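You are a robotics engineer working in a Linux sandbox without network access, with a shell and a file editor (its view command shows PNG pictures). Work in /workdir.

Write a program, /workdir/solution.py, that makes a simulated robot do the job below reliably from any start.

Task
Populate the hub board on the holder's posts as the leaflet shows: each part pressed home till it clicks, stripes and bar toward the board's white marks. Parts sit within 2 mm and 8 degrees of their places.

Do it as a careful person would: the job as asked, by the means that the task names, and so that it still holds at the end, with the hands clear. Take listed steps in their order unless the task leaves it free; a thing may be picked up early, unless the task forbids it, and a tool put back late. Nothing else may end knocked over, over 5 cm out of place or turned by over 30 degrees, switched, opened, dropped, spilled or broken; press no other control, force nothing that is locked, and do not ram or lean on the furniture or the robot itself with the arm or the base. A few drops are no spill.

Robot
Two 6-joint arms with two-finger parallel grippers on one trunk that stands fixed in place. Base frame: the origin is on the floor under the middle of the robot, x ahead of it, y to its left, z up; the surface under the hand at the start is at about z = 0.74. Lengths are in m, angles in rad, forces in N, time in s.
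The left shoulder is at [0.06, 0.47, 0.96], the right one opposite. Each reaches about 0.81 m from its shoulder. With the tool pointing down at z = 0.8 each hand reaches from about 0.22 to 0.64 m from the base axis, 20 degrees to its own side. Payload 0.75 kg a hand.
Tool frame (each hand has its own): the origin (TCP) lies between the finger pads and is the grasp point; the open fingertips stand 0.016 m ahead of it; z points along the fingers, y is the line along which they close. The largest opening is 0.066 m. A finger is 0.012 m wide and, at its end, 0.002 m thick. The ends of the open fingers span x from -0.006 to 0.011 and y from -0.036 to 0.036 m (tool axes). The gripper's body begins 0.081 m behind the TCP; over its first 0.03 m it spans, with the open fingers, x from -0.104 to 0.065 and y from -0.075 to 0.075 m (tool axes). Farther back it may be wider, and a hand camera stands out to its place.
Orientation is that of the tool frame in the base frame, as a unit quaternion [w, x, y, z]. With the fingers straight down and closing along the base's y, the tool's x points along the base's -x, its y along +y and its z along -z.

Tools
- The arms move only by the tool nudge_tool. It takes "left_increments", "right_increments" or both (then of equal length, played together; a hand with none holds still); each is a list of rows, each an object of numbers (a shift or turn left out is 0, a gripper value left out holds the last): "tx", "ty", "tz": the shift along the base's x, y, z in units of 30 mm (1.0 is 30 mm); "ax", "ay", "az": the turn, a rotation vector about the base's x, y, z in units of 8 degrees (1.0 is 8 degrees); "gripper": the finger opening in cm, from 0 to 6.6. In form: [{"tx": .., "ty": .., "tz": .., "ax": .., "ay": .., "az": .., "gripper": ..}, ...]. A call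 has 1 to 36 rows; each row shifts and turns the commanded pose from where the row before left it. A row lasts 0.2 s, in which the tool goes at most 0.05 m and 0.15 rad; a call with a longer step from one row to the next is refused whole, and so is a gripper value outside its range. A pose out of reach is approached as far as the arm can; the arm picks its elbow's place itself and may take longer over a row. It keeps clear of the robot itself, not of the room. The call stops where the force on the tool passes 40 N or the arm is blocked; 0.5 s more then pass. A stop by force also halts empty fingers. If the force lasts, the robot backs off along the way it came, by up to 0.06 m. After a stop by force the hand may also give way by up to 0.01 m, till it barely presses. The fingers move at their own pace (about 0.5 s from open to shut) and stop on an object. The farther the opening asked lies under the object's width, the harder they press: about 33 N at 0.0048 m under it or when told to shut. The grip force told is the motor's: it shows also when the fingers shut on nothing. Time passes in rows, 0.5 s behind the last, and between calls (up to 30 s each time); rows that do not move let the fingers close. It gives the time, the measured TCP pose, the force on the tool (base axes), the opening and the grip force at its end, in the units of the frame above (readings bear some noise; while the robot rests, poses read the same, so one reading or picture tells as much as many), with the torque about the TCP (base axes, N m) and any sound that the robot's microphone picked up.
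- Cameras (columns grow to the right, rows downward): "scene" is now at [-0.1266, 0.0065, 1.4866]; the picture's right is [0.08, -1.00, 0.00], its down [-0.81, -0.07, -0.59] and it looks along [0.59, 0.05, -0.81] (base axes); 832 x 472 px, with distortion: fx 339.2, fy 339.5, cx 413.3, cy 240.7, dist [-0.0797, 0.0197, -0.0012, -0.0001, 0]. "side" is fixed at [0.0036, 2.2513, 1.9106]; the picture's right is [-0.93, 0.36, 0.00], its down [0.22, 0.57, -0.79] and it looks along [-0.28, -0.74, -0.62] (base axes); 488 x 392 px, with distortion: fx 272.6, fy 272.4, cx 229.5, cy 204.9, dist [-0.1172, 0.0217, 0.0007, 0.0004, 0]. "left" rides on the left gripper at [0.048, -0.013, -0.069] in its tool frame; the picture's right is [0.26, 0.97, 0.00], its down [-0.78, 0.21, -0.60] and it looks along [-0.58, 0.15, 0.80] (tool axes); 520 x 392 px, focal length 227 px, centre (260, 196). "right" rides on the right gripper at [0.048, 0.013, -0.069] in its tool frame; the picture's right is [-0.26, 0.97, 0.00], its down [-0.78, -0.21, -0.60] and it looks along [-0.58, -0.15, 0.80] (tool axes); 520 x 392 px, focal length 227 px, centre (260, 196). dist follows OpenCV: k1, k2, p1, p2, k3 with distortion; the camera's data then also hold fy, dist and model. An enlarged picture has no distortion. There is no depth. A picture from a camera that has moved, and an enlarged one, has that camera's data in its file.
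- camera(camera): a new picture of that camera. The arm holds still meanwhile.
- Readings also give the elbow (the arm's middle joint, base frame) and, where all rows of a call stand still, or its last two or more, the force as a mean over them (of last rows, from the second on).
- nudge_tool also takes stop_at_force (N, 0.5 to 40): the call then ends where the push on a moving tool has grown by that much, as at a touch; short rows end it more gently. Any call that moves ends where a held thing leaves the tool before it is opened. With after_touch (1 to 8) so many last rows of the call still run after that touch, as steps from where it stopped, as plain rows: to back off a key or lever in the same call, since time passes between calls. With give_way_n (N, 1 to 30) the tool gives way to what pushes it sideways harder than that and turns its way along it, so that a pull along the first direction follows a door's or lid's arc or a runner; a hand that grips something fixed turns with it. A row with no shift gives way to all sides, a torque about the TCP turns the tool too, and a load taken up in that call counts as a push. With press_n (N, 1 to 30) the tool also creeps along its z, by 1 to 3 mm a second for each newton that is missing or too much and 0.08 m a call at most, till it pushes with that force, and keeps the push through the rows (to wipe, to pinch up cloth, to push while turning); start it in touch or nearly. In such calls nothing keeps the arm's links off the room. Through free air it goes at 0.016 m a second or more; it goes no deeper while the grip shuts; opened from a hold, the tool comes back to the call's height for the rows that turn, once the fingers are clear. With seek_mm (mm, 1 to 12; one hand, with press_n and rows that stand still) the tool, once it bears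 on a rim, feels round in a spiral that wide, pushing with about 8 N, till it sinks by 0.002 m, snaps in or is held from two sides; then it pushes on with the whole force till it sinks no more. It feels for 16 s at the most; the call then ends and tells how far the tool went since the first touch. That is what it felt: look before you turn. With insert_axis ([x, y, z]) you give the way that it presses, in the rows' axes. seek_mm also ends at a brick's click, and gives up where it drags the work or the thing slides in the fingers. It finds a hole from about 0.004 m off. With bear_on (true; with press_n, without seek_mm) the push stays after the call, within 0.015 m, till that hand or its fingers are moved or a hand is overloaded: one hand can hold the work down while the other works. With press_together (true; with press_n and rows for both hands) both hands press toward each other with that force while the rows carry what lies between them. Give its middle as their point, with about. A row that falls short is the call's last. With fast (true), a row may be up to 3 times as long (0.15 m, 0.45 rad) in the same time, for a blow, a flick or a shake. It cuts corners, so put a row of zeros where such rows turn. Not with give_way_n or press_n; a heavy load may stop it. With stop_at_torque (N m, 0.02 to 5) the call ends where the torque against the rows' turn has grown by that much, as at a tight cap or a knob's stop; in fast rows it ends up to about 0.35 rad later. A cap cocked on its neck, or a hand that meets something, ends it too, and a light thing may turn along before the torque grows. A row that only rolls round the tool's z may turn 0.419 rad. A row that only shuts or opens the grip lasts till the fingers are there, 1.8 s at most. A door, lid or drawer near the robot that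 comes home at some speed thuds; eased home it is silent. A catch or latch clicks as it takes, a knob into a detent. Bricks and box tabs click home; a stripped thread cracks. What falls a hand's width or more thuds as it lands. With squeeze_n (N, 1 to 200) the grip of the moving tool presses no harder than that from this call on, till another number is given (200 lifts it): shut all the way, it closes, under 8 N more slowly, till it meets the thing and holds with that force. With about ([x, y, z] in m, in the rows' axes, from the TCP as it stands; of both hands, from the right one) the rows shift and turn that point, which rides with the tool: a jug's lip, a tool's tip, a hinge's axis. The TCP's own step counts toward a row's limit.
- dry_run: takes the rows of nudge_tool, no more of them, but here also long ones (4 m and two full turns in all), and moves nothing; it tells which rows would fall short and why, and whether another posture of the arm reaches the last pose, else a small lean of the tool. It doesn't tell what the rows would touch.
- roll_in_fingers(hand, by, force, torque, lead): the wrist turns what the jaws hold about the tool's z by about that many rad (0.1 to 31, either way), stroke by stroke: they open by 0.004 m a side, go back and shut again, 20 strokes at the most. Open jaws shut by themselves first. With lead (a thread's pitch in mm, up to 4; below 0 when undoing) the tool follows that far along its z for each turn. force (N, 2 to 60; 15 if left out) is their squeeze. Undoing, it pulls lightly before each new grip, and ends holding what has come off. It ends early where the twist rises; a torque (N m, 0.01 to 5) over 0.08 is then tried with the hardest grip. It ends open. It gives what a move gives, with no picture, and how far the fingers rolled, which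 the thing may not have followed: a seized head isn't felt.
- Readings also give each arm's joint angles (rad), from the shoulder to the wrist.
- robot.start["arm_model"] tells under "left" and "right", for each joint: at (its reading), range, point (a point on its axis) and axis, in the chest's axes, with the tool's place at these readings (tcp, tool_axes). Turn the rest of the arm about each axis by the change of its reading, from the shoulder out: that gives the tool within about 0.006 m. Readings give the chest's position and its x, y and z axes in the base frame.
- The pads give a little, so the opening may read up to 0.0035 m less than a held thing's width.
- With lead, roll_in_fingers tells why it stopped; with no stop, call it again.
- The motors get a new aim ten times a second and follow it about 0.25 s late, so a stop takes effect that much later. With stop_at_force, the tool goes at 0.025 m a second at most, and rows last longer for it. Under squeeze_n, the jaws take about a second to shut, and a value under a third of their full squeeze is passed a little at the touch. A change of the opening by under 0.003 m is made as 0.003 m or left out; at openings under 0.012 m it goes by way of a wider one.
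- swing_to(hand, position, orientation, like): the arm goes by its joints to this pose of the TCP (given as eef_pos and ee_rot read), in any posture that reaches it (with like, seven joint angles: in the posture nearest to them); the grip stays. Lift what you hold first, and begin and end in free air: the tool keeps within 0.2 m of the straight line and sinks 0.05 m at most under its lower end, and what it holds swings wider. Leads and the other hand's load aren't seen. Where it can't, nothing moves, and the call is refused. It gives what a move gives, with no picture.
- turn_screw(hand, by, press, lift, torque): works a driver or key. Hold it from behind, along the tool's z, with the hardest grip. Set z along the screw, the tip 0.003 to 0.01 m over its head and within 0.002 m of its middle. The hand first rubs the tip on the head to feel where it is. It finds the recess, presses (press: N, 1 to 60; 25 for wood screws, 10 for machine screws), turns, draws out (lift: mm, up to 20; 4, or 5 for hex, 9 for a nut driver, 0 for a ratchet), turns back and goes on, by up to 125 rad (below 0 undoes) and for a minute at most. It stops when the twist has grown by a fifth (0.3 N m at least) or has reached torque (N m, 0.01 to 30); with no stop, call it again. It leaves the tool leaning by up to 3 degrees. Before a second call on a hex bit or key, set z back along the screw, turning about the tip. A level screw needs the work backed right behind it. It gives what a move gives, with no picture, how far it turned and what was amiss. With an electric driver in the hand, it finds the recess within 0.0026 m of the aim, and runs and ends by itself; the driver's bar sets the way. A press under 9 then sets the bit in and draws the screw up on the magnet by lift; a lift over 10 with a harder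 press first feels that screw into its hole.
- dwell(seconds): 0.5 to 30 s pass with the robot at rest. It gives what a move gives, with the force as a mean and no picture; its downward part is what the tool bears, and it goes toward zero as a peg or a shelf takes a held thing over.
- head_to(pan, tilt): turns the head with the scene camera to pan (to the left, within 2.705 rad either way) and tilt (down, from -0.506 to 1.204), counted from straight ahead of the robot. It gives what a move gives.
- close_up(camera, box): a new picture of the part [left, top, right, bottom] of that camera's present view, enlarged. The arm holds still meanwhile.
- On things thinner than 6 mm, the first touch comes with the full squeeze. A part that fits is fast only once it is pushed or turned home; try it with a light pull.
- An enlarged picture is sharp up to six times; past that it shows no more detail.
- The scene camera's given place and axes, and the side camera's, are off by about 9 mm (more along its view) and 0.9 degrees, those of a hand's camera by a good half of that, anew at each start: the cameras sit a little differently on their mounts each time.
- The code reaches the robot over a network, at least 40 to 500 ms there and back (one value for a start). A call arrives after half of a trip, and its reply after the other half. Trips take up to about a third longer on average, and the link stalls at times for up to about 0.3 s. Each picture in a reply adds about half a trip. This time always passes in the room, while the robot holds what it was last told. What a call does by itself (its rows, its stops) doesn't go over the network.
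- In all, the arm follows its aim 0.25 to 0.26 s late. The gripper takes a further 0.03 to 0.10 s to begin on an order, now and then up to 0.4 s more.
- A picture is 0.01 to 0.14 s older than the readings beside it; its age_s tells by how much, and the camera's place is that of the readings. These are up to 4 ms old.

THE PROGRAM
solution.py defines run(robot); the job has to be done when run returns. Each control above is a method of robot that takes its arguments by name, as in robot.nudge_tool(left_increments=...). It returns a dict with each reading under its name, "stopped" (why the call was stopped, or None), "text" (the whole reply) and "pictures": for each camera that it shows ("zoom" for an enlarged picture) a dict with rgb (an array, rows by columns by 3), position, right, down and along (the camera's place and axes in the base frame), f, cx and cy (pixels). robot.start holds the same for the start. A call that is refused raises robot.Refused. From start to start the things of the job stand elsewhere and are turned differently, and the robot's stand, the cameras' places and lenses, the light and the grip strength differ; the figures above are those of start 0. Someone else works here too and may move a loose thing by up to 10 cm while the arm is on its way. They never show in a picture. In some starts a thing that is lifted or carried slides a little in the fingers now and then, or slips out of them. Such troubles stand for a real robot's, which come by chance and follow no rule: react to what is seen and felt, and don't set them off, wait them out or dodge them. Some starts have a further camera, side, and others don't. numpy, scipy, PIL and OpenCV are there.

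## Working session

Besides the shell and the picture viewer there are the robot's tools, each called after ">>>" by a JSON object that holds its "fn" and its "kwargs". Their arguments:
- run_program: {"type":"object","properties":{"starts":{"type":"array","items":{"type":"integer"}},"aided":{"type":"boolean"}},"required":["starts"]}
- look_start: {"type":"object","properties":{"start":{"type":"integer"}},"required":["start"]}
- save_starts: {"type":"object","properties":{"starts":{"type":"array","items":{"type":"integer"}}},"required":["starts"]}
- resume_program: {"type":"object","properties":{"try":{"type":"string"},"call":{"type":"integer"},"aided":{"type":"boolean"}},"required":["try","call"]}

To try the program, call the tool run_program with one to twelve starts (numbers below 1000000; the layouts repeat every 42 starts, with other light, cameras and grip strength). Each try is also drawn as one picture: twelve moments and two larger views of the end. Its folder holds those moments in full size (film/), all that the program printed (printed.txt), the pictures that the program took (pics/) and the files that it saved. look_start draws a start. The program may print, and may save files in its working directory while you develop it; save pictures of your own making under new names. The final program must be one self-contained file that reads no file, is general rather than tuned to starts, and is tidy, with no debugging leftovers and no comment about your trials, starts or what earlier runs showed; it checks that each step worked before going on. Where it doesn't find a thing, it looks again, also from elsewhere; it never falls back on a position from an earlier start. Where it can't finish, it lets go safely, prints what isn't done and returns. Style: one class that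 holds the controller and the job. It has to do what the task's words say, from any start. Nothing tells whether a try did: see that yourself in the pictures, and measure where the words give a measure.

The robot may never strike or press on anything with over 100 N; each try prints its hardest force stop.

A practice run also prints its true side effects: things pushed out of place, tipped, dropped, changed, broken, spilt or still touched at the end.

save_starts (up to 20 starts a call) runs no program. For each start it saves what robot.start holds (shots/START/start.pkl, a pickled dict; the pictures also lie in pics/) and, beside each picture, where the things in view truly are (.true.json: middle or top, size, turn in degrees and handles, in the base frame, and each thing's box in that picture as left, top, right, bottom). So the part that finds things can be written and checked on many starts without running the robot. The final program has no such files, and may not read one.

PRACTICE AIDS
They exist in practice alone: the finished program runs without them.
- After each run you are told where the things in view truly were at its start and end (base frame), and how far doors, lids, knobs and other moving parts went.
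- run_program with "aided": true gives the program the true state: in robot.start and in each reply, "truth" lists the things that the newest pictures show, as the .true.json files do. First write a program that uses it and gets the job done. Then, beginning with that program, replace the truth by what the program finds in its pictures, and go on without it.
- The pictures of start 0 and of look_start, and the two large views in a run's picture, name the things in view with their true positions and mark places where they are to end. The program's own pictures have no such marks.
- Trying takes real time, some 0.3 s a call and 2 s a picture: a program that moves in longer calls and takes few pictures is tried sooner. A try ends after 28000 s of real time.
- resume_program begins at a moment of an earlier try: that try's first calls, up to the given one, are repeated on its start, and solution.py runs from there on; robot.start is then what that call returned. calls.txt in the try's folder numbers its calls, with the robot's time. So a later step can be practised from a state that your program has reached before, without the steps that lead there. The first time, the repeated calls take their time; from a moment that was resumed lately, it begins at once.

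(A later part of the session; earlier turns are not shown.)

```bash
cd /workdir; cat src/c_vision.py
```

```text
# ---------------------------------------------------------------- pictures
# A picture has rgb, a camera matrix K and the camera's pose. A view is a piece of it, seen square on
# and scaled to mm at a point of interest, with its edge elements.

def project(picture, points):
    p = apply(inverse(picture.camera), points) @ picture.K.T
    return p[..., :2] / p[..., 2:]


def on_plane(picture, pixels, height):
    rays = np.c_[pixels, np.ones(len(pixels))] @ (picture.camera[:3, :3] @ np.linalg.inv(picture.K)).T
    return picture.camera[:3, 3] + rays * (height - picture.camera[2, 3]) / rays[:, 2:]


def warp(picture, matrix, size, rgb=None):
    """The picture resampled by a map from new to old pixels, and where it has content."""
    rgb = picture.rgb.astype(np.float32) if rgb is None else rgb
    image = cv2.warpPerspective(rgb, matrix, size, flags=cv2.INTER_CUBIC | cv2.WARP_INVERSE_MAP,
                                borderMode=cv2.BORDER_REPLICATE)
    inside = cv2.warpPerspective(np.ones(rgb.shape[:2], np.uint8), matrix, size,
                                 flags=cv2.INTER_NEAREST | cv2.WARP_INVERSE_MAP)
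    return np.clip(image, 0, 255), cv2.erode(inside, np.ones((7, 7)))


def from_above(picture, plane, size):
    """A map of the picture on a plane, one pixel to the mm, with the plane's origin in its middle."""
    T = inverse(picture.camera) @ plane @ shift(np.r_[-np.array(size) / 2, 0])
    return warp(picture, picture.K @ T[:3, [0, 1, 3]], size)


def colour_match(rgb, colour):
    """From 1 where pixels have this colour to -1 where they do not."""
    r, g, b = np.moveaxis(rgb, -1, 0)
    total = r + g + b + 30
    value = {'red': lambda: np.minimum((r - g) / total - .17, .1 - (g - b) / total) / .04,
             'copper': lambda: np.minimum((r - g) / total - .12, (g - b) / total - .05) / .04,
             'blue': lambda: ((b - g) / total - .22) / .06,
             'mat': lambda: ((b - r) / total - .07) / .04,
             'yellow': lambda: np.minimum((g - b) / total - .15, (r - g) / total + .03) / .04,
             'green': lambda: ((g - np.maximum(r, b)) / total - .04) / .04,
             'black': lambda: np.log(330 / total) / .3}[colour]()
    return np.clip(value, -1, 1)


def view_of(picture, point, half=22., doubt=.4):
    """The view of what lies within half of a point; doubt tells how far its aim may be off."""
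    centre, n = picture.camera[:3, 3], 352
    camera, distance, pitch = frame(point - centre, picture.camera[:3, 0], centre), norm(point - centre), 2 * half / n
    K = np.array([[distance / pitch, 0, n / 2 - .5], [0, distance / pitch, n / 2 - .5], [0, 0, 1]])
    density, rgb = picture.K[0, 0] / K[0, 0], picture.rgb.astype(np.float32)
    if density > 1.2:
        rgb = cv2.GaussianBlur(rgb, (0, 0), .45 * density)
    image, inside = warp(picture, picture.K @ (inverse(picture.camera) @ camera)[:3, :3] @ np.linalg.inv(K), (n, n), rgb)
    blur = max(1., 1 / density)
    smooth = cv2.GaussianBlur(np.sqrt(image + 8), (0, 0), .9 * blur)
    gx, gy = (cv2.Sobel(smooth, -1, a, 1 - a) / 8 for a in (1, 0))
    xx, yy, xy = (gx * gx).sum(2), (gy * gy).sum(2), (gx * gy).sum(2)
    slope = np.sqrt(np.hypot(xx - yy, 2 * xy))
    row, column = np.nonzero((slope > .03 / blur) & (inside > 0))
    normal = direction(.5 * np.arctan2(2 * xy, xx - yy)[row, column])[:, :2]
    far_before, before, peak, after, far_after = (
        map_coordinates(slope, [row + o * normal[:, 1], column + o * normal[:, 0]], order=1)
        for o in (-3.5 * blur, -1, 0, 1, 3.5 * blur))
    sharp = (peak - np.minimum(far_before, far_after)) * blur
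    keep = (peak > before) & (peak >= after) & (sharp > max(.05, 3 * np.median(slope) * blur)) & (sharp > .45 * peak * blur)
    offset = (before - after) / (2 * (before + after - 2 * peak) - 1e-9)
    points = (np.c_[column, row] + offset[:, None] * normal - n / 2 + .5) * pitch
    return Record(camera=camera, distance=distance, half=half, pitch=pitch, image=image.astype(np.uint8), inside=inside,
                  points=np.vstack([points[keep], (999, 999)]), normals=np.vstack([normal[keep], (1, 0)]),
                  strength=np.r_[np.sqrt(np.minimum(sharp[keep] / .25, 1)), 0], trees={}, doubt=doubt,
                  screens=placed(inverse(camera), picture.screens))


def sample(view, layer, uv):
    index = np.clip(((uv + view.half) / view.pitch).astype(int), 0, len(layer) - 1)
    return layer[index[..., 1], index[..., 0]]


def in_sight(view, uv):
    return (np.abs(uv).max(-1) < view.half) * sample(view, view.inside, uv)


def nearest_edge(view, uv, normals, scale):
    """Distance to, and index of, the view's nearest edge element of like direction."""
    def key(p, n):
        return np.concatenate([p, scale * (n[..., :1] ** 2 - n[..., 1:] ** 2), 2 * scale * n[..., :1] * n[..., 1:]], -1)
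    if scale not in view.trees:
        view.trees[scale] = cKDTree(key(view.points, view.normals))
    distance, index = view.trees[scale].query(key(uv, normals), distance_upper_bound=2 * scale)
    return np.minimum(distance, 99), np.minimum(index, len(view.points) - 1)


def behind_solids(solids, points, rays):
    """Whether the rays from these points run into one of a model's solids."""
    hidden, skin = np.zeros(points.shape[:-1], bool), .12
    rays = np.where(np.abs(rays) < 1e-6, 1e-6, rays)
    for x, y, bottom, top, a, b in solids:
        p = points - np.float32([x, y, (bottom + top) / 2])
        halves = {2: (top - bottom) / 2, 0: a, 1: b} if b else {2: (top - bottom) / 2}
        spans = [(-p[..., i] / rays[..., i], (half - skin) / np.abs(rays[..., i])) for i, half in halves.items()]
        if not b:
            flat = (rays[..., :2] ** 2).sum(-1)
            middle = -(p * rays)[..., :2].sum(-1) / flat
            square = middle ** 2 - ((p[..., :2] ** 2).sum(-1) - (a - skin) ** 2) / flat
            spans.append((middle, np.sign(square) * np.sqrt(np.abs(square))))
        hidden |= np.min([m + w for m, w in spans], 0) > np.maximum(np.max([m - w for m, w in spans], 0), 0)
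    return hidden


def behind_screens(screens, eye, points, skin=.25):
    """Whether points are hidden from an eye by a convex screen such as a finger."""
    rays = (points - eye).astype(np.float32)
    hidden = np.zeros(rays.shape[:-1], bool)
    for normals, offsets in screens:
        slope = rays @ normals.T.astype(np.float32)
        cut = (offsets - skin - eye @ normals.T).astype(np.float32) / np.where(np.abs(slope) < 1e-6, 1e-6, slope)
        hidden |= np.minimum(np.where(slope > 0, cut, 9).min(-1), .994) > np.where(slope < 0, cut, 0).max(-1)
    return hidden


def draw(model, T, view):
    """Places, normals, visible weights and camera coordinates of a model's edges at the poses T."""
    edges, local = model.edges, (inverse(view.camera) @ T).astype(np.float32)
    rays = inverse(local)[:, None, :3, 3].astype(np.float32) - edges[:, :3]
    points = edges[:, :3] + edges[:, 6:7] * unit(np.cross(edges[:, 3:6], rays))
    seen = points @ local[:, :3, :3].transpose(0, 2, 1) + local[:, None, :3, 3]
    tangent = edges[:, 3:6] @ local[:, :3, :3].transpose(0, 2, 1)
    uv = seen[..., :2] / seen[..., 2:]
    along = tangent[..., :2] - uv * tangent[..., 2:]
    hidden = behind_solids(model.solids, points, rays) | behind_screens(view.screens, ORIGIN, seen)
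    return uv * view.distance, unit(along)[..., ::-1] * [-1, 1], edges[:, 7] * norm(along) * ~hidden, seen


def paint_score(model, T, views):
    """How well the model's patches of colour agree with the views; white and dim count against the first patch."""
    score = np.zeros(len(T))
    for view in views:
        local, base = inverse(view.camera) @ T, None
        for colour, weight, patch in model.paint:
            seen, normals = apply(local, patch[:, :3]), patch[:, 3:] @ local[:, :3, :3].transpose(0, 2, 1)
            uv = seen[..., :2] / seen[..., 2:] * view.distance
            facing = np.maximum(-(normals * unit(seen)).sum(-1) - .2, 0)
            facing = facing * in_sight(view, uv) * ~behind_screens(view.screens, ORIGIN, seen, -.4)
            rgb = sample(view, view.image, uv).astype(float)
            level = np.log(rgb.min(-1) + 10)
            if base is None:
                match, base = colour_match(rgb, colour), ((facing * level).sum(1) + 1.2) / (facing.sum(1) + .3)
            else:
                match = np.clip((level - base[:, None] - .45) / .3, -1, 1) * (1 if colour == 'white' else -1)
            score += weight * (facing * match).sum(1) / np.maximum(facing.sum(1), .15 * len(patch))
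    return score


def refine(model, T, views, widths=(1, 1, .6, .6, .35, .35, .2, .2), doubt=None):
    """Draw the poses T onto the views' edges; doubt is their covariance (turn, then shift).

    The results come best first, each with its score and the share of its edges that were found.
    """
    start, T, n = T, T.copy(), 6 + 2 * len(views)
    prior = np.diag(np.r_[np.zeros(6), np.repeat([(.15 / view.doubt) ** 2 for view in views], 2)])
    prior = np.tile(prior, (len(T), 1, 1))
    if doubt is not None:
        prior[:, :6, :6] = .15 ** 2 * np.linalg.inv(doubt)
    state = np.zeros((len(T), n))
    for width in np.multiply(widths, max(views[0].pitch / .15, 1)):
        middle = apply(T, model.middle)
        state[:, :6] = np.c_[twist(T @ inverse(start)), middle - apply(start, model.middle)]
        A, b = prior + np.diag([20.] * 3 + [.5] * (n - 3)), -(prior @ state[..., None])[..., 0]
        found = total = 0
        for i, view in enumerate(views):
            uv, normals, weight, seen = draw(model, T, view)
            uv = uv + state[:, None, 6 + 2 * i:8 + 2 * i]
            weight = weight * in_sight(view, uv)
            distance, index, use = np.full(weight.shape, 99.), np.zeros(weight.shape, int), weight > 0
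            distance[use], index[use] = nearest_edge(view, uv[use], normals[use], max(1.5 * width, .4))
            pull = np.exp(-.5 * (distance / width) ** 2) * view.strength[index] * weight
            across = np.concatenate([normals, -(normals * uv).sum(-1, keepdims=True) / view.distance], -1)
            across = across * view.distance / seen[..., 2:] @ view.camera[:3, :3].T
            J = np.zeros(weight.shape + (n,))
            J[..., :3], J[..., 3:6] = np.cross(apply(view.camera, seen) - middle[:, None], across), across
            J[..., 6 + 2 * i:8 + 2 * i] = normals
            A += (J * pull[..., None]).transpose(0, 2, 1) @ J
            b += np.einsum('hn,hnj->hj', pull * ((view.points[index] - uv) * normals).sum(-1), J)
            found, total = found + pull.sum(1), total + weight.sum(1)
        step = np.linalg.solve(A, b[..., None])[..., 0]
        T, state = shift(step[:, 3:6]) @ about(turn(step[:, :3]), middle) @ T, state + step
    score = found - .25 * total + paint_score(model, T, views) - 20 * np.einsum('hi,hij,hj->h', state, prior, state)
    return [Record(pose=T[i], score=score[i], share=found[i] / (total[i] + 1e-6), length=total[i])
            for i in np.argsort(-score)]


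def search(model, T, views, reach, cell=.75, keep=16):
    """The most promising of the poses T, each shifted by up to reach to where it fits best."""
    k = int(np.ceil(reach / cell))
    steps = np.stack(grid(*[np.arange(-k, k + 1)] * 3), -1)
    steps = steps[norm(steps) <= k]
    scores = -.1 * norm(steps).astype(np.float32)
    for view in views:
        n = int(2 * view.half / cell)
        uv = np.stack(np.meshgrid(*[(np.arange(n) + .5) * cell - view.half] * 2), -1)
        shape, turns = (8, n, n, 2), direction(np.arange(8) * np.pi / 8)[:, None, None, :2]
        distance, index = nearest_edge(view, np.broadcast_to(uv, shape), np.broadcast_to(turns, shape), cell * 4 / 3)
        field = (np.exp(-.5 * (distance / cell) ** 2) * view.strength[index] - .3) * in_sight(view, uv)
        field = np.pad(field.astype(np.float32), ((0, 0), (k, k), (k, k)))
        windows = np.lib.stride_tricks.sliding_window_view(field, (2 * k + 1,) * 2, (1, 2)).reshape(8 * n * n, -1)
        uv, normals, weight, _ = draw(model, T, view)
        i, j = np.nonzero(weight * (np.abs(uv).max(-1) < view.half))
        x, y = np.clip(((uv[i, j] + view.half) / cell).astype(int), 0, n - 1).T
        way = np.round(np.arctan2(normals[i, j, 1], normals[i, j, 0]) * 8 / np.pi).astype(int) % 8
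        template = sparse.csr_matrix((weight[i, j].astype(np.float32), (i, (way * n + y) * n + x)), (len(T), 8 * n * n))
        x, y = np.round(steps @ view.camera[:3, :2]).astype(int).T + k
        scores = scores + (template @ windows)[:, y * (2 * k + 1) + x]
    T = shift(steps[scores.argmax(1)] * cell) @ T
    chosen = []
    for i in np.argsort(-scores.max(1) - paint_score(model, T, views))[:40 * keep]:
        if len(chosen) < keep and all(np.sum(T[i, :3, :3] * T[j, :3, :3]) < 2.92 for j in chosen):
            chosen.append(i)
    return T[chosen]


def register(view, model, T, reach):
    """The shift of a view, across its line of sight, by which a model shows in it; and the edge length found."""
    uv, normals, weight, _ = (a[0] for a in draw(model, T[None], view))
    use = weight * in_sight(view, uv) > 0
    uv, normals, weight = uv[use], normals[use], weight[use]
    cell = max(.25, reach / 7)
    steps = np.stack(grid(*[np.arange(-reach, reach + .01, cell)] * 2), -1)[:, None]
    distance, index = nearest_edge(view, uv + steps, np.broadcast_to(normals, (len(steps),) + uv.shape), 2 * cell)
    offset = steps[np.argmax(np.exp(-.5 * (distance / cell) ** 2) * view.strength[index] @ weight), 0]
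    for width in (cell, cell / 2, cell / 2, .15 + cell / 9, .1 + cell / 9):
        distance, index = nearest_edge(view, uv + offset, normals, max(2 * width, .4))
        pull = np.exp(-.5 * (distance / width) ** 2) * view.strength[index] * weight
        error = ((view.points[index] - uv - offset) * normals).sum(1)
        offset = offset + np.linalg.solve(normals.T * pull @ normals + .2 * np.eye(2), normals.T @ (pull * error))
    return view.camera[:3, :2] @ offset, np.linalg.eigvalsh(normals.T * pull @ normals)[0]


def track(model, T, views, reach, doubt, normal=None):
    """The fit next to a pose, which first slides, in the plane with this normal, to where the first view shows it."""
    offset, ray = register(views[0], model, T, reach)[0], views[0].camera[:3, 2]
    if normal is not None:
        offset = offset - ray * (offset @ normal) / (ray @ normal)
    return refine(model, np.array([shift(offset) @ T, T]), views, doubt=doubt)[0]


def dark_spots(picture, radius):
    level = np.log(picture.rgb.astype(np.float32).sum(2) + 20)
    level = cv2.GaussianBlur(level, (0, 0), max(.7, .45 * radius))
    disc = cv2.getStructuringElement(cv2.MORPH_ELLIPSE, (2 * int(2 * radius) + 3,) * 2)
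    depth = cv2.morphologyEx(level, cv2.MORPH_CLOSE, disc) - level
    floor = np.maximum(3 * cv2.blur(depth, (int(16 * radius) + 1,) * 2), .22)
    y, x = np.add(np.nonzero(((depth == cv2.dilate(depth, np.ones((3, 3)))) & (depth > floor))[3:-3, 3:-3]), 3)
    sides = ((depth[y, x - 1], depth[y, x + 1]), (depth[y - 1, x], depth[y + 1, x]))
    return np.c_[x, y] + np.stack([(a - b) / (2 * (a + b - 2 * depth[y, x]) - 1e-6) for a, b in sides], -1)


def find_holes(picture, holes, plate):
    """The camera's pose in the frame of a plate that lies roughly as given, from its pattern of holes."""
    local = Record(camera=inverse(plate) @ picture.camera, K=picture.K)
    spots = dark_spots(picture, .7 * picture.K[0, 0] / inverse(local.camera)[2, 3])
    flat = on_plane(local, spots, 0)[:, :2]
    flat, guesses, best = flat[norm(flat) < 110], [], None
    if len(flat) < 12:
        return None
    for angle, scale in product(np.radians(np.arange(-9, 10, 1.5)), np.arange(.82, 1.19, .03)):
        pattern = scale * apply(spin(EZ, angle), holes)
        steps = (flat[:, None] - pattern[:, :2]).reshape(-1, 2)
        cells = (steps[np.abs(steps).max(1) < 40] // 2 + 20).astype(int) @ [40, 1]
        votes = cv2.blur(np.bincount(cells, minlength=1600).reshape(40, 40).astype(np.float32), (2, 2))
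        peaks = (votes * (votes == cv2.dilate(votes, np.ones((9, 9))))).ravel()
        guesses += [(peaks[i], pattern + np.r_[2 * np.array(divmod(i, 40)) - 40, 0]) for i in np.argsort(-peaks)[:3]]
    tree, seen_from = cKDTree(spots), inverse(local.camera)
    for _, pattern in sorted(guesses, key=lambda guess: -guess[0])[:60]:
        uv, r, t = project(local, pattern), twist(seen_from)[:, None], seen_from[:3, 3:].copy()
        for gate in (7, 5, 4, 3, 2, 1.2, 1.2):
            distance, index = tree.query(uv)
            near = distance < gate
            if near.sum() < 12:
                break
            _, r, t = cv2.solvePnP(holes[near], spots[index[near]], picture.K, None, r, t, True)
            uv = cv2.projectPoints(holes, r, t, picture.K, None)[0][:, 0]
        else:
            score = np.exp(-2 * distance ** 2).sum()
            if score > (best.score if best else .6 * len(holes)):
                best = Record(score=score, camera=inverse(shift(t[:, 0]) @ turn(r[:, 0])), centre=holes[near].mean(0))
    return best


def find_corners(picture, colour, size, near, extent=(800, 640)):
    """The corners of a rectangle of this colour and size that lies in the plane of the pose near, or None."""
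    image, inside = from_above(picture, near, extent)
    mask = cv2.morphologyEx(((colour_match(image, colour) > 0) * inside).astype(np.uint8), cv2.MORPH_OPEN, np.ones((3, 3)))
    mask, found = cv2.morphologyEx(mask, cv2.MORPH_CLOSE, np.ones((5, 5))), []
    for contour in cv2.findContours(mask, cv2.RETR_EXTERNAL, cv2.CHAIN_APPROX_NONE)[0]:
        centre, sides, angle = cv2.minAreaRect(contour)
        quarters = round(angle / 90)
        sides = np.roll(sides, quarters)
        misfit = np.abs(sides / size - 1).max()
        if misfit < .13:
            found.append((misfit, shift([*centre, 0]) @ spin(EZ, np.radians(angle - 90 * quarters)), sides, contour[:, 0]))
    if not found:
        return None
    _, T, sides, contour = min(found, key=lambda plate: plate[0])
    points, lines = apply(inverse(T), np.c_[contour, 0 * contour[:, 0]])[:, :2], []
    for axis, sign in ((1, -1), (0, 1), (1, 1), (0, -1)):
        along, out = points[:, 1 - axis], sign * points[:, axis]
        slope, level = grid(np.linspace(-.06, .06, 41), sides[axis] / 2 - np.arange(0, 14, .5))
        best = np.argmax(np.exp(-(out - level[:, None] - slope[:, None] * along) ** 2).sum(1))
        lines.append(np.r_[np.roll([sign, -slope[best]], axis), -level[best] - .5])
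    corners = np.cross(np.roll(lines, 1, 0), lines)
    return apply(near @ shift(np.r_[-np.array(extent) / 2, 0]) @ T, corners / corners[:, 2:] - EZ)


def plate_pose(corners):
    return frame(EZ, corners[1] + corners[2] - corners[0] - corners[3], corners.mean(0))


def camera_by_corners(picture, seen, true):
    """The pose from which a picture was taken, given where it seems to show some corners and where they are."""
    start = inverse(picture.camera)
    _, r, t = cv2.solvePnP(true, project(picture, seen), picture.K, None, twist(start)[:, None], start[:3, 3:].copy(), True)
    return inverse(shift(t[:, 0]) @ turn(r[:, 0]))


def find_clutter(picture, mat, size):
    """The outlines of large things that lie on the table beside the mat."""
    image, inside = from_above(picture, mat, size)
    u, v = np.abs(np.meshgrid(*[np.arange(n) - n / 2 for n in size]))
    beside = (inside > 0) & (u > MAT_SIZE[0] / 2 + 8) & (v < 215)
    level = np.log(cv2.GaussianBlur(image, (0, 0), 2) + 15)
    level -= np.median(level[beside & (u < MAT_SIZE[0] / 2 + 70)], 0)
    mask = (beside & (np.ptp(level, axis=2) > .35)).astype(np.uint8)
    mask = cv2.morphologyEx(cv2.morphologyEx(mask, cv2.MORPH_OPEN, np.ones((7, 7))), cv2.MORPH_CLOSE, np.ones((5, 5)))
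    contours = [c[:, 0] for c in cv2.findContours(mask, cv2.RETR_EXTERNAL, cv2.CHAIN_APPROX_SIMPLE)[0] if cv2.contourArea(c) > 1500]
    return [apply(mat, np.c_[c - np.array(size) / 2, 0 * c[:, 0]]) for c in contours]


def odd_spots(picture, plane, size):
    """A map of how much each place on a plane differs from the lines of background that run through it."""
    image, inside = from_above(picture, plane, size)
    level = np.log(cv2.GaussianBlur(image, (0, 0), .8) + 15)
    level = level + 1.5 * (level - level.mean(2, keepdims=True))
    odd = np.min([norm(level - median_filter(level, shape)) for shape in ((51, 1, 1), (1, 51, 1))], 0)
    return cv2.GaussianBlur(np.minimum(odd, .5) * inside, (0, 0), 2.5)
```

```bash
cd /workdir; cat src/d_plan.py
```

```text
# ---------------------------------------------------------------- room for the hands
# A relief is a map of the height of whatever stands on the table, one cell to the mm.

RELIEF_CORNER, RELIEF_SIZE = np.array([100, -560]), (800, 1120)
FINGER_ROOM = ((3., 0, 5.), (4., 1, 2.), (6., 2, .5), (9., 3, 0.))      # travel of the fingers, margin, cost
TIP_CLEARANCE = .85


def footprint(T, size):
    return apply(T, np.array([(-1, -1, 0), (1, -1, 0), (1, 1, 0), (-1, 1, 0)]) * np.r_[size[:2], 0] / 2)


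def raise_relief(relief, points, height):
    cells = cv2.convexHull(np.round((points[:, :2] - RELIEF_CORNER)[:, ::-1]).astype(np.int32))
    x, y, w, h = cv2.boundingRect(np.clip(cells, 0, np.array(RELIEF_SIZE[::-1], np.int32) - 1))
    patch = cv2.fillConvexPoly(np.zeros((h, w), np.float32), cells - np.int32([x, y]), float(height))
    np.maximum(relief[y:y + h, x:x + w], patch, out=relief[y:y + h, x:x + w])


def widened(relief, radius):
    return cv2.dilate(relief, cv2.getStructuringElement(cv2.MORPH_ELLIPSE, (2 * radius + 1,) * 2))


def height_at(relief, points):
    x, y = (np.clip((points[..., i] - RELIEF_CORNER[i] + .5).astype(int), 0, RELIEF_SIZE[i] - 1) for i in (0, 1))
    return relief[x, y]


def headroom(relief, T, points):
    """How far points that ride with each of the poses stay above the relief."""
    points = apply(T.astype(np.float32), points.astype(np.float32))
    return (points[..., 2] - height_at(relief, points)).min(-1)


# ---------------------------------------------------------------- holds
# A hold is a part's pose in the tool's frame. A set of holds has, for each, the width between the fingers and a cost.

def hold_set(holds, width, cost):
    return Record(hold=holds, width=np.broadcast_to(width, len(holds)), cost=np.broadcast_to(cost, len(holds)))


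def subset(holds, index):
    return Record(**{name: values[index] for name, values in vars(holds).items()})


def joined(sets):
    return Record(**{name: np.concatenate([vars(one)[name] for one in sets]) for name in vars(sets[0])})


def with_cost(holds, cost, **fields):
    """Those holds whose cost stays finite with this added."""
    holds = Record(**{**vars(holds), **fields, 'cost': holds.cost + cost})
    return subset(holds, holds.cost < np.inf)


def with_slant(holds):
    """The holds, also slanted to either side by as much as the fingers toe in; that adds some reach."""
    return joined([with_cost(holds, 12 * abs(angle), hold=about(spin(EX, angle), TIP) @ holds.hold)
                   for angle in (0, -FLARE_INNER, FLARE_INNER)])


def width_in(kind, holds):
    """The width of a part between the fingers."""
    return np.round(2 * np.ptp(apply(holds, hull_points(kind))[..., 1], axis=-1)) / 2


def bite(kind, holds):
    """The area of a part that the pads surely cover, and how far its middle lies beside the part's axis."""
    part, steps = PARTS[kind], np.linspace(-.43, .43, 7)
    core = np.array(part.size) * ((0, 0, 1) if part.round else {'chip': (1, 1, .5), 'crystal': (.8, .6, 1)}.get(kind, 1))
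    points = np.unique(np.stack(grid(steps, steps, np.linspace(-.95, -.05, 10)), -1) * core, axis=0) + part.size[2] * EZ
    x, _, z = np.moveaxis(apply(holds.astype(np.float32), points.astype(np.float32)), -1, 0)
    back = TIP_END - z
    inside = np.min([back, x - TIP_LOW + FLARE_LOW * back, TIP_HIGH + FLARE_HIGH * back - x], 0)
    weight = np.clip((inside - 1) / 2 if part.round else (inside - .3) / 1.2, 0, 1)
    across = np.cross(holds[:, 1, :3], EZ)
    area = weight.mean(1) * core[2] * np.maximum(np.abs(across) @ core, 4)
    return area, np.abs((weight @ points * across).sum(1)) / (weight.sum(1) + 1e-6)


def bite_cost(kind, holds):
    area = bite(kind, holds)[0]
    return np.where(area > 4, 20 / (area + 1e-6), np.inf)


@lru_cache(None)
def hold_family(kind, quarter):
    """The holds that squeeze a part along its x axis (quarter 0) or along its y axis (quarter 1)."""
    size = PARTS[kind].size
    low = CHIP_SPACER if kind == 'chip' else 0
    pitch, across, depth = grid(np.radians(np.arange(-180, 180, 10)), np.arange(-7.5, 8, 1.5), np.linspace(-.6, 1.2, 13))
    extent = np.maximum(np.abs(np.sin(pitch)) * size[1 - quarter] + np.abs(np.cos(pitch)) * (size[2] - low), 4.5) / 2
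    holds = inverse(frame(-EZ, EY, (size[2] + low) / 2 * EZ) @ spin(EZ, -quarter * np.pi / 2) @ spin(EY, pitch)
                    @ shift(np.outer(across, EX) + np.outer(depth * extent, EZ) - TIP))
    return with_cost(hold_set(holds, size[quarter], 0.), bite_cost(kind, holds), aside=bite(kind, holds)[1])


def one_hold(kind, hold):
    area, aside = bite(kind, hold[None])
    return with_cost(hold_set(hold[None], width_in(kind, hold), 0.), 20 / (area + 2), aside=aside)


def square_holds(kind, angles, keep=lambda holds: slice(None)):
    """The holds that squeeze a part along directions at these angles from its x axis."""
    sets = []
    for angle in angles:
        quarter = 0 if PARTS[kind].round else round(angle / (np.pi / 2)) % 2
        family = hold_family(kind, quarter)
        family = subset(family, keep(family))
        family.hold = family.hold @ spin(EZ, quarter * np.pi / 2 - angle)
        sets.append(family)
    return joined(sets)


def squeeze_angles(kind, count=24):
    count = count if PARTS[kind].round else 4
    return np.arange(count) * 2 * np.pi / count


def pressing_cost(holds):
    """What it costs that a part is held at a slant, or beside its axis, when it is pressed home."""
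    return np.where(holds.hold[:, 2, 2] < -.4, (holds.aside / 2.2) ** 2, np.inf)


@lru_cache(None)
def upright_holds(kind):
    """The holds from above that suit pressing a part home."""
    holds = square_holds(kind, squeeze_angles(kind), lambda holds: (pressing_cost(holds) < 1) & (
        np.arange(len(holds.cost)) % (3 if PARTS[kind].round else 1) == 0))
    return with_slant(holds) if kind == 'chip' else holds


def picking_holds(kind, T):
    """The square holds by which a part at this pose can be taken from above."""
    angles = squeeze_angles(kind, 12)
    if PARTS[kind].round and abs(T[2, 2]) < .95:
        angles = np.arctan2(T[2, 1], T[2, 0]) + np.array([-1, 1]) * np.pi / 2
    holds = square_holds(kind, angles)
    tools = T @ inverse(holds.hold)
    holds = with_cost(holds, np.where((tools[:, 2, 2] < -.45) & (np.abs(tools[:, 2, 1]) < .6), 4 * tools[:, 2, 1] ** 2, np.inf))
    return with_slant(holds) if kind == 'chip' else holds


def level_tools(headings, pitches):
    """Orientations of the tool with the fingers side by side, leaning by each pitch toward each heading."""
    angle, pitch = grid(headings, pitches)
    return spin(EZ, angle) @ frame(-EZ, -EX) @ spin(EY, pitch)


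def rough_holds(kind, T):
    """Holds from any side, good enough only for moving a part elsewhere."""
    tools = level_tools(np.arange(24) * np.pi / 12, np.radians(np.arange(-60, 61, 10)))
    points = apply(T, hull_points(kind))
    across, up = grid(np.arange(-4, 4.1, 2), (1., 2., 3.5, 6.))
    side = apply(inverse(tools), points)[..., 1]
    centre = apply(T, PARTS[kind].size[2] / 2 * EZ)
    centre = centre + tools[:, :3, 1] * ((side.max(1) + side.min(1)) / 2 - tools[:, :3, 1] @ centre)[:, None]
    centre[:, 2] = points[:, 2].min() + np.abs(tools[:, 2, 0]) * (TIP_HIGH - TIP_LOW) / 2
    places = centre[:, None] + across[:, None] * np.cross(tools[:, None, :3, 1], EZ) + up[:, None] * EZ
    holds = inverse(shift(places) @ tools[:, None] @ shift(-TIP)).reshape(-1, 4, 4) @ T
    skew = 1 - np.abs(holds[:, 1, :3]).max(1)
    return with_cost(hold_set(holds, np.ceil(width_in(kind, holds) / 2) * 2, 3 + 8 * skew), bite_cost(kind, holds))


def board_holds():
    """The holds across the board's two headers."""
    tools = level_tools((0, np.pi), np.radians(np.arange(-65, 66, 5)))
    places = np.r_[CHIP_SEAT, 2.6] + np.outer(np.abs(tools[:, 2, 0]) * (TIP_HIGH - TIP_LOW) / 2, EZ)
    return with_slant(hold_set(inverse(shift(places) @ tools @ shift(-TIP)), 2 * HEADER_OFFSET + HEADER_SIZE[1], 0.))


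def crossing_cost(hold, width, others):
    """What it costs one hand to take a part by each of the other holds while the second has this hold of it."""
    T = hold @ inverse(others.hold)
    balls = BALLS[2:, :3], BALLS[2:, 3]
    room = np.where(T[:, 2, 2] < .2, gap_between(balls, (apply(T, balls[0]), balls[1])) - 5, -1)
    for other_width in np.unique(others.width):
        live = np.flatnonzero((others.width == other_width) & (room > 0))
        for D, a, b in ((T[live], width, other_width), (inverse(T[live]), other_width, width)):
            skin = apply(D.astype(np.float32), finger_skin(b - 1, 7.).astype(np.float32))
            room[live] = np.minimum(room[live], distance_to(finger_solids(a - 1, 7.), skin).min(-1))
    return np.where(room > .9, 3 * np.maximum(1 - room / 3.5, 0) ** 2, np.inf)


def hold_guesses(kind, gap):
    """Holds, centred between the fingertips, that agree with the opening that the fingers came to."""
    pitch, angle = grid(np.radians(np.arange(0, 360, 6)), squeeze_angles(kind, 18))
    holds = shift(TIP) @ inverse(spin(EZ, angle) @ frame(-EZ, EY, PARTS[kind].size[2] / 2 * EZ) @ spin(EY, pitch))
    misfit = np.abs(width_in(kind, holds) - 1 - gap)
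    return holds[misfit < misfit.min() + 1.5]
```

```bash
cd /workdir; cat src/e_job.py
```

```text
# ---------------------------------------------------------------- the job

PARK = {hand: backward(hand, frame(-EZ, -EX, [280, 370 * SIDE[hand], 960])) for hand in HANDS}
ROW_KEYS, ROW_UNITS = ('tx', 'ty', 'tz', 'ax', 'ay', 'az'), np.repeat([30, np.radians(8)], 3)
LEAST_STEP = np.array([2, 5, 3, 3, 3, 3]) * 1e-3
PLATE_TOPS = {'left foam': FOAM_TOP, 'right foam': FOAM_TOP, 'board on risers': BOARD_ON_RISERS}
PLATE_SIZES = {'mat': MAT_SIZE, 'left foam': FOAM_SIZE, 'right foam': FOAM_SIZE, 'holder': HOLDER_SIZE, 'board': BOARD_SIZE}
KIT_PLACES = {name: shift([*FOAM_PLACE.get(name, BOARD_START), top - MAT_TOP]) for name, top in PLATE_TOPS.items()}
SURVEY_SIZE, SURVEY_ROWS, LEAFLET_FOOT = (860, 480), (-200, 215), 190
HANDOVER_COST, RELAY_COST = 3., 10.
STANDOFF, TAP_DEPTH = 60., 4.5


def doubt(turns, shifts, axes=np.eye(4)):
    """A covariance from the spreads of the turns about, and the shifts along, some axes."""
    R = np.kron(np.eye(2), axes[:3, :3])
    return R * np.r_[turns * np.ones(3), shifts * np.ones(3)] ** 2 @ R.T


class HubAssembler:
    """Controls both arms and does the job. A step that goes wrong raises RuntimeError and is tried anew."""

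    def __init__(self, robot):
        self.robot, self.random = robot, np.random.default_rng(1)
        self.arms = {hand: Record(calibration=np.zeros(18), fingers=np.eye(4), part=None) for hand in HANDS}
        self.plates, self.loose, self.clutter, self.blanks, self.losses, self.filled = {}, [], [], [], [], ()
        self.margin, self.snaps, self.setbacks = 30, 0, 0
        self.read(robot.start)
        for hand in HANDS:
            self.forget_command(hand)
        self.map_room()

    # ------------------------------------------------------------ readings and kinematics

    def read(self, reply):
        self.reply = reply
        self.snaps += 'snap' in str(reply.get('heard'))
        for hand, arm in self.arms.items():
            rotation = Rotation.from_quat(np.roll(reply[f'{hand}_ee_rot'], -1)).as_matrix()
            T = pose(rotation, 1000 * np.array(reply[f'{hand}_eef_pos']))
            arm.q = sharpen(hand, np.delete(reply[f'{hand}_joint angles'], 2), 3e-4, T, 6e-4)
            arm.gap, arm.force = 1000 * reply[f'{hand}_finger_gap'], np.array(reply[f'{hand}_force'])

    def tool(self, hand, q=None):
        """The true pose of the tool."""
        arm = self.arms[hand]
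        offsets, stand, _ = corrections(hand, arm.calibration)
        return stand @ forward(hand, (arm.q if q is None else q) + offsets) @ arm.fingers

    def solve(self, hand, T):
        """The joint readings at which the tool truly has this pose."""
        arm = self.arms[hand]
        offsets, stand, _ = corrections(hand, arm.calibration)
        return backward(hand, inverse(stand) @ T @ inverse(arm.fingers)) - offsets

    def mount(self, hand):
        arm = self.arms[hand]
        return inverse(arm.fingers) @ corrections(hand, arm.calibration)[2]

    def apart(self, hand, q, other_q=None, first=0):
        """The distance from the other arm at these joint angles."""
        other_q = self.arms[OTHER[hand]].q if other_q is None else other_q
        return gap_between(*(arm_balls(h, joints + self.arms[h].calibration[:6], first)
                             for h, joints in ((hand, q), (OTHER[hand], other_q))))

    # ------------------------------------------------------------ motion

    def forget_command(self, hand):
        arm = self.arms[hand]
        arm.aim, arm.command, arm.bias = arm.q, commanded(hand, arm.q)[:3, 3], ORIGIN

    def send(self, hand, aims=(), gap=None, rest=0):
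        """Command an arm through these joint angles, then let some rows pass."""
        arm = self.arms[hand]
        aims = np.vstack([arm.aim, *aims])
        T = shift(arm.bias) @ commanded(hand, aims)
        T[0, :3, 3] = arm.command
        rows = []
        for step in np.c_[np.diff(T[:, :3, 3], axis=0), twist(T[1:] @ inverse(T[:-1]))]:
            count = 1 + int(max(norm(step[:3]) / 49, norm(step[3:]) / .147))
            rows += [dict(zip(ROW_KEYS, (step / count / ROW_UNITS).tolist())) for _ in range(count)]
        rows += [{} for _ in range(rest)]
        if gap is not None:
            rows[0]['gripper'] = float(np.clip(gap, 0, 66)) / 10
        for first in range(0, len(rows), 36):
            self.read(self.robot.nudge_tool(**{f'{hand}_increments': rows[first:first + 36]}))
            if self.reply['stopped'] or 'out of reach' in self.reply['text']:
                self.forget_command(hand)
                raise RuntimeError(f"the {hand} arm fell short: {self.reply['stopped'] or 'out of reach'}")
        arm.aim, arm.command = aims[-1], T[-1, :3, 3]

    def follow(self, hand, legs, pace=36., gap=None, free=True):
        """Move along paths of joint angles, aiming beyond each joint by what its friction holds it back.

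        A move that ends in free air teaches the arm's bias.
        """
        arm = self.arms[hand]
        q, slack, aims = arm.q, np.clip(arm.aim - arm.q, -SLACK, SLACK), []
        for step in np.vstack([eased(hand, np.array(leg), pace) for leg in legs]):
            q, slack = step, np.clip(slack + 12 * (step - q), -SLACK, SLACK)
            aims.append(q + slack)
        self.send(hand, aims, gap)
        if free:
            miss = forward(hand, q)[:3, 3] - forward(hand, arm.q)[:3, 3]
            arm.aim, arm.bias = arm.q + slack, arm.bias + miss * np.interp(norm(miss), (1.2, 3.5, 8, 20), (.4, .8, .8, .3))

    def straight(self, hand, start, end):
        """Joint angles along the straight way of the fingertips between two poses."""
        t = np.linspace(0, 1, 9)[:, None]
        a, b = apply(start, TIP), apply(end, TIP)
        return self.solve(hand, shift(t * (b - a)) @ about(turn(t * twist(end @ inverse(start))), a) @ start)

    def withdraw(self, hand, way):
        """Leave a tight place along a straight way, slowly at first."""
        T = self.tool(hand)
        poses = [T, shift(5 * unit(way)) @ T, shift(way) @ T]
        self.follow(hand, [self.straight(hand, a, b) for a, b in zip(poses, poses[1:])], 9.)

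    def come_in(self, hand, T, way, free=True):
        """Back off and come in to a pose along a way, so that friction acts on each joint as it did before."""
        q, back = self.solve(hand, shift([ORIGIN, -way]) @ T)
        back = q - np.where(q < back, -1, 1) * np.maximum(np.abs(q - back), LEAST_STEP)
        self.follow(hand, [[self.arms[hand].q, back], [back, q]], 6., free=free)

    def settle(self, hand, T, way, tolerance):
        """Come in to a pose until the fingertips are there within the tolerance."""
        for attempt in range(9):
            self.come_in(hand, T, way)
            if norm((apply(T, TIP) - apply(self.tool(hand), TIP)) * [1, 1, 1.4]) < tolerance * (1 + .12 * attempt):
                return
        raise RuntimeError(f'the {hand} hand does not get to its place')

    def grip(self, hand, gap):
        """Move the fingers, with the arm's pull against its own friction taken off."""
        self.send(hand, [self.arms[hand].q], gap, rest=3)

    def lowest(self, hand, q):
        return apply(self.tool(hand, q), OUTLINE)[..., 2].min(-1) - self.margin

    def route(self, hand, start, goal):
        """Legs that lead up, across and down to the goal, clear of the room and of the other arm; or None."""
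        up, down = (self.straight(hand, T, shift(max(SAFE_HEIGHT - self.lowest(hand, q), 0) * EZ) @ T)
                    for q, T in ((start, self.tool(hand, start)), (goal, self.tool(hand, goal))))
        up[0], down[0] = start, goal
        t = np.linspace(0, 1, 41)
        for hump in (0, 60, 140):
            swing = np.linspace(up[-1], down[-1], len(t))
            for _ in range(5):
                lack = np.maximum(SAFE_HEIGHT + hump * np.sin(np.pi * t) - self.lowest(hand, swing),
                                  np.minimum(130 * np.sin(np.pi * t), 30) - over_platform(hand, swing))
                swing[1:-1, 1] -= np.maximum(lack[1:-1], 0) / 550
            legs = [up, swing, down[::-1]]
            if (self.apart(hand, np.vstack(legs)).min() >= min(8 + self.margin, self.apart(hand, start) - 2)
                    and headroom(self.reliefs[12], self.tool(hand, swing[3:-3]), BODY_SKIN).min() > 0):
                return [leg for leg in legs if np.abs(leg[-1] - leg[0]).max() > 1e-3] or [swing]
        return None

    def way_to(self, hand, goal):
        """A route to the goal, if need be by way of the parking place; or None."""
        legs = self.route(hand, self.arms[hand].q, goal)
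        if legs is None:
            first, second = self.route(hand, self.arms[hand].q, PARK[hand]), self.route(hand, PARK[hand], goal)
            legs = first and second and first + second
        return legs

    def travel(self, hand, goal, gap=None):
        """Go to these joint angles; the other arm, if empty, is parked when it is in the way."""
        legs = self.route(hand, self.arms[hand].q, goal)
        if legs is None:
            if self.arms[OTHER[hand]].part is None:
                self.park(OTHER[hand])
            legs = self.way_to(hand, goal)
        if legs is None:
            raise RuntimeError(f'no way for the {hand} arm')
        self.follow(hand, legs, gap=gap)

    def park(self, hand):
        q = self.arms[hand].q
        if np.abs(q - PARK[hand]).max() > .1:
            legs = self.route(hand, q, PARK[hand])
            if legs is None:
                T = self.tool(hand)
                back = self.straight(hand, T, shift(40 * EZ - 50 * T[:3, 2]) @ T)
                legs = [back] + (self.route(hand, back[-1], PARK[hand]) or [[back[-1], PARK[hand]]])
            self.follow(hand, legs)

    # ------------------------------------------------------------ the room

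    def standing(self, without=None):
        """The kinds and poses of the parts that lie about or sit on the board."""
        return ([(part.kind, part.pose) for part in self.loose if part is not without]
                + [(seat[0], self.plates['board'] @ seat_pose(seat)) for seat in self.filled])

    def map_room(self, without=None):
        """Draw the ground, and reliefs with margins of some mm, from all that is known to be on the table."""
        ground = np.full(RELIEF_SIZE, TABLE, np.float32)
        for name, size in PLATE_SIZES.items():
            if name in self.plates:
                raise_relief(ground, footprint(self.plates[name], size), self.plates[name][2, 3])
        relief, things = ground.copy(), [(points, TABLE + 70) for points in self.clutter]
        if 'mat' in self.plates:
            mat = self.plates['mat']
            foot = max([LEAFLET_FOOT] + [apply(inverse(mat) @ part.pose, hull_points(part.kind))[:, 1].max() + 14
                                         for part in self.loose])
            things += [(footprint(mat @ shift([0, foot + 100 + step, 0]), (520, 200)), 790 + 2.5 * step)
                       for step in range(0, 130, 20)]
            things += [(footprint(mat @ shift([*place, 0]), RISER_SIZE), BOARD_ON_RISERS - 1) for place in RISER_PLACES]
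        if 'board' in self.plates:
            board = self.plates['board']
            things += [(footprint(self.plates['holder'] @ shift(post), (5, 5)), BOARD_ON_POSTS + 4) for post in POSTS]
            things += [(footprint(board @ shift([x, y, 0]), (2 * a, 2 * b)), board[2, 3] + top)
                       for x, y, _, top, a, b in board_model().solids if without != 'headers']
        for kind, T in self.standing(without):
            points = apply(T, hull_points(kind))
            things.append((points, points[:, 2].max() + 1.5))
        for points, height in things:
            raise_relief(relief, points, height)
        self.ground, self.reliefs = ground, {margin: widened(relief, margin) for margin in (0, 1, 2, 3, 12)}

    def rate(self, hand, holds, T, clearance=TIP_CLEARANCE):
        """The holds that a hand can have of a thing at the poses T, with their costs and the fingers' travel."""
        tools = T @ inverse(holds.hold)
        holds = with_cost(holds, strain(hand, self.solve(hand, tools)) + 1.5 * (1 + tools[:, 2, 2]), tool=tools)
        cost, travel = np.full(len(holds.cost), np.inf), np.zeros(len(holds.cost))
        for width in np.unique(holds.width):
            live = np.flatnonzero(holds.width == width)
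            for opening, margin, price in FINGER_ROOM:
                room = headroom(self.reliefs[margin], holds.tool[live], finger_skin(width - 1, opening + 1)) - clearance
                live, room = live[room > 0], room[room > 0]
                cost[live], travel[live] = price + np.maximum(1 - room / 1.3, 0), opening
        holds = with_cost(holds, cost, travel=travel)
        room = headroom(self.reliefs[12], holds.tool, BODY_SKIN)
        return with_cost(holds, np.where(room > 2, np.maximum(1 - room / 10, 0), np.inf))

    def cheapest(self, cost, count=1, variety=0.):
        """Indices of the lowest costs; chance has a say for variety, and more so after setbacks."""
        order = np.argsort(cost + self.random.random(len(cost)) * (variety + .7 * min(self.setbacks, 5)))[:count]
        return order[cost[order] < np.inf]

    # ------------------------------------------------------------ pictures

    def picture(self, camera, point=None, span=None):
        """A picture, enlarged so that it spans some mm round a point if one is given."""
        if point is None:
            data = self.robot.camera(camera=camera)['pictures'][camera]
        else:
            lens = self.head if camera == 'scene' else self.lens(camera)
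            extent = span * lens.K[0, 0] / max(apply(inverse(lens.camera), point)[2], 1) / lens.size[1]
            half = lens.size / 2 * np.clip(extent, 1 / 6, 1)
            centre = np.clip(project(lens, point), half, lens.size - half)
            data = self.robot.close_up(camera=camera, box=np.r_[centre - half, centre + half].tolist())['pictures']['zoom']
        picture = Record(
            rgb=data['rgb'], size=np.array(data['rgb'].shape[1::-1]), screens=[],
            K=np.array([[data['f'], 0, data['cx'] - .5], [0, data['f'], data['cy'] - .5], [0, 0, 1]]),
            camera=frame(data['along'], data['right'], 1000 * np.array(data['position'])))
        if camera in HANDS:
            arm = self.arms[camera]
            arm.q = picture.q = sharpen(camera, arm.q, 2e-3, picture.camera @ inverse(CAMERA[camera]), 1e-4)
            picture.camera, picture.screens = self.lens(camera).camera, self.screens(HANDS)
        return picture

    def lens(self, hand):
        return Record(camera=self.tool(hand) @ self.mount(hand), size=PICTURE,
                      K=np.array([[FOCAL, 0, PICTURE[0] / 2], [0, FOCAL, PICTURE[1] / 2], [0, 0, 1]]))

    def screens(self, hands):
        return [solid for hand in hands for solid in placed(self.tool(hand), finger_solids(self.arms[hand].gap))]

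    def vantages(self, hand, point, distances, elevations):
        """Joint angles and camera places, the present ones if they do, from which a hand sees a point."""
        azimuth, elevation, distance, roll = grid(np.arange(24) * np.pi / 12, elevations, distances, np.arange(8) * np.pi / 4)
        way = direction(azimuth, elevation)
        eyes = point + distance[:, None] * way
        tools = frame(-way, direction(azimuth + np.pi / 2), eyes) @ spin(EZ, roll) @ spin(EX, -.4) @ inverse(self.mount(hand))
        q = self.solve(hand, tools)
        keep = np.flatnonzero(strain(hand, q) < 2)
        keep = keep[(headroom(self.reliefs[12], tools[keep], OUTLINE) > 8) & (self.lowest(hand, q[keep]) > SAFE_HEIGHT - 25)]
        q, eyes, lens = q[keep], eyes[keep], self.lens(hand)
        way = lens.camera[:3, 3] - point
        if ((np.abs(project(lens, point) - (260, 90)) < (150, 45)).all() and way @ lens.camera[:3, 2] < 0
                and .7 * min(distances) < norm(way) < 1.15 * max(distances) and unit(way)[2] > np.sin(min(elevations))):
            q, eyes = np.vstack([q, self.arms[hand].q]), np.vstack([eyes, point + way])
        return q, eyes

    def effort(self, hand, q):
        travel = np.abs((q - self.arms[hand].q) * [2, 2, 2, 1, 1, 1]).max(1)
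        return .5 * travel + .4 * (travel > 0) + strain(hand, q)

    def blocked(self, eyes, points):
        """Whether things on the table hide each of the points from each eye."""
        rays = unit(eyes[:, None] - points)[:, :, None] * np.arange(12, 70, 2.)[:, None] + points[:, None]
        return (rays[..., 2] < height_at(self.reliefs[0], rays) - 1.5).any(-1)

    def look(self, point, span, earlier=(), distances=(140, 200), elevations=(.75, 1., 1.3), marks=None):
        """A picture of a point by the handiest empty hand, from another side than the earlier pictures.

        The marks are places that should not be hidden.
        """
        choices, marks = [], point + 2 * np.eye(3) if marks is None else marks
        for hand in HANDS:
            if self.arms[hand].part is None:
                q, eyes = self.vantages(hand, point, distances, elevations)
                hidden, crowded = self.blocked(eyes, marks), self.apart(hand, q) < 15
                cost = self.effort(hand, q) + norm(eyes - point) / 150 + 2 * crowded
                if self.arms[OTHER[hand]].part is not None:
                    screens = self.screens([OTHER[hand]]) + placed(self.tool(OTHER[hand]), BODY_SOLIDS)
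                    hidden |= np.transpose([behind_screens(screens, mark, eyes, -.5) for mark in marks])
                    cost[crowded] = np.inf
                for picture in earlier:
                    cost += 12 * np.maximum(unit(eyes - point) @ unit(picture.camera[:3, 3] - point) - .68, 0)
                cost += 6 * hidden.mean(1)
                choices += [(cost[i], hand, q[i]) for i in self.cheapest(cost, 12)]
        for _, hand, q in sorted(choices, key=lambda choice: choice[0]):
            arm, other = self.arms[hand], self.arms[OTHER[hand]]
            if np.any(q != arm.q) or arm.gap < 60:
                if other.part is not None and self.way_to(hand, q) is None:
                    continue
                self.travel(hand, q, 66)
            ray = np.linspace(self.lens(hand).camera[:3, 3], point, 12), np.linspace(0, 12, 12)
            if other.part is None and gap_between(arm_balls(OTHER[hand], other.q), ray) < 0:
                self.park(OTHER[hand])
            return self.picture(hand, point, span)
        raise RuntimeError('a place cannot be looked at')

    def overview(self):
        """An enlarged picture of the table from the head, with both hands out of the way."""
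        for hand in sorted(HANDS, key=lambda hand: -SIDE[hand] * self.tool(hand)[1, 3]):
            self.park(hand)
        self.read(self.robot.head_to(pan=0., tilt=.85))
        self.head = self.picture('scene')
        mat = self.plates.get('mat', shift([450, 0, MAT_TOP]) @ spin(EZ, -np.pi / 2))
        picture = self.picture('scene', mat[:3, 3], 490 if 'mat' in self.plates else 560)
        corners = find_corners(picture, 'mat', MAT_SIZE, mat)
        if corners is not None and 'mat' in self.plates:
            picture.camera = camera_by_corners(picture, corners, footprint(mat, MAT_SIZE))
        elif corners is not None:
            self.plates['mat'] = plate_pose(corners)
        return picture

    # ------------------------------------------------------------ calibration

    def calibrate(self):
        """Find the kit, and the errors of both arms and their cameras."""
        self.plates, self.margin, sights = {}, 30, []
        self.overview()
        if 'mat' not in self.plates:
            raise RuntimeError('the mat is not in sight')
        self.plates.update({name: self.plates['mat'] @ place for name, place in KIT_PLACES.items()})
        self.map_room()
        for hand in HANDS:
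            self.sight_plates(hand, sights)
            self.park(hand)
            self.fit_fingers(hand)
        left, right = (self.plates[name] @ inverse(KIT_PLACES[name]) for name in FOAM_PLACE)
        self.plates['mat'] = frame(EZ, left[:3, 0] + right[:3, 0], np.r_[(left + right)[:2, 3] / 2, MAT_TOP])
        self.plates['holder'] = self.plates['mat'] @ shift([*HOLDER_PLACE, HOLDER_TOP - MAT_TOP])
        self.plates['board'], self.margin = self.plates['board on risers'], 0
        self.map_room()
        return True

    def sight_information(self, hand, q, point):
        """What a sight of a plate at this point tells about the calibration, for each of these postures."""
        steps = np.vstack([np.zeros(18), np.diag(CALIBRATION_SPREAD) / 100])
        seen = inverse(camera_pose(hand, q[:, None], self.arms[hand].calibration + steps)) @ shift(point)
        J = 100 * np.concatenate([(seen[:, 1:, :3, 3] - seen[:, :1, :3, 3]) / .3,
                                  twist(inverse(seen[:, :1]) @ seen[:, 1:]) / .003], -1)
        return J @ J.transpose(0, 2, 1)

    def sight_plates(self, hand, sights, count=12):
        """Look at the plates' holes from the postures that tell most about the arm's errors."""
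        known, misses = np.eye(18), dict.fromkeys(PLATE_TOPS, 0)
        while sum(sight.hand == hand for sight in sights) < count:
            if sum(misses.values()) > count:
                raise RuntimeError(f'the {hand} camera does not make out the holes')
            choices = []
            for name in PLATE_TOPS:
                point = self.plates[name][:3, 3]
                q = self.vantages(hand, point, (170, 230), (.7, 1., 1.35))[0][:-1:3]
                if len(q):
                    information = self.sight_information(hand, q, point)
                    gain = np.linalg.slogdet(known + information)[1] - .8 * self.effort(hand, q) - 3 * misses[name]
                    choices.append((gain.max(), name, q[gain.argmax()], information[gain.argmax()]))
            _, name, q, information = max(choices, key=lambda choice: choice[0])
            self.travel(hand, q, 66)
            picture = self.picture(hand, self.plates[name][:3, 3], 150)
            found = find_holes(picture, HOLES[name], self.plates[name])
            if found:
                sights.append(Record(hand=hand, name=name, q=picture.q, seen=inverse(found.camera) @ shift(found.centre),
                                     centre=found.centre))
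                known = known + information
                self.fit_calibration(sights)
            else:
                known, misses[name] = known + information / 50, misses[name] + 1

    def fit_calibration(self, sights):
        """Fit both arms' errors and the plates' places to all sights."""
        names = list(PLATE_TOPS)
        rough = self.plates['mat'] @ np.array(list(KIT_PLACES.values()))
        spread = np.r_[CALIBRATION_SPREAD, CALIBRATION_SPREAD, np.tile([25, 25, .2, .05], len(names))]

        def plates(x):
            x = x[36:].reshape(-1, 4)
            return rough @ shift(x[:, :3]) @ spin(EZ, x[:, 3])

        def misfit(scaled):
            x, errors = scaled * spread, [scaled / 3]
            for i, hand in enumerate(HANDS):
                own = [sight for sight in sights if sight.hand == hand]
                if own:
                    seen = camera_pose(hand, np.array([s.q for s in own]), x[18 * i:18 * i + 18]) @ [s.seen for s in own]
                    D = inverse(plates(x)[[names.index(s.name) for s in own]] @ shift([s.centre for s in own])) @ seen
                    errors += [D[:, :3, 3].ravel() / .9, twist(D).ravel() / .009]
            return np.concatenate(errors)

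        start = least_squares(misfit, np.zeros(len(spread)), max_nfev=3).x
        x = least_squares(misfit, start, loss='soft_l1', max_nfev=8).x * spread
        self.plates.update(zip(names, plates(x)))
        for i, hand in enumerate(HANDS):
            self.arms[hand].calibration = x[18 * i:18 * i + 18]

    def fit_fingers(self, hand):
        """Find where exactly a hand's camera sees its own fingertips."""
        arm = self.arms[hand]
        for gap in (24, 12):
            self.grip(hand, gap)
            picture = self.picture(hand, apply(self.tool(hand), TIP), 34)
            picture.screens, T = self.screens([hand]), self.tool(hand)
            view, model = view_of(picture, apply(T, TIP), 22, .02), finger_model(arm.gap)
            fit = refine(model, T[None], [view], doubt=doubt(.003, [.6, .6, .03], view.camera))[0]
            if fit.share > .3:
                arm.fingers = arm.fingers @ inverse(T) @ fit.pose
```

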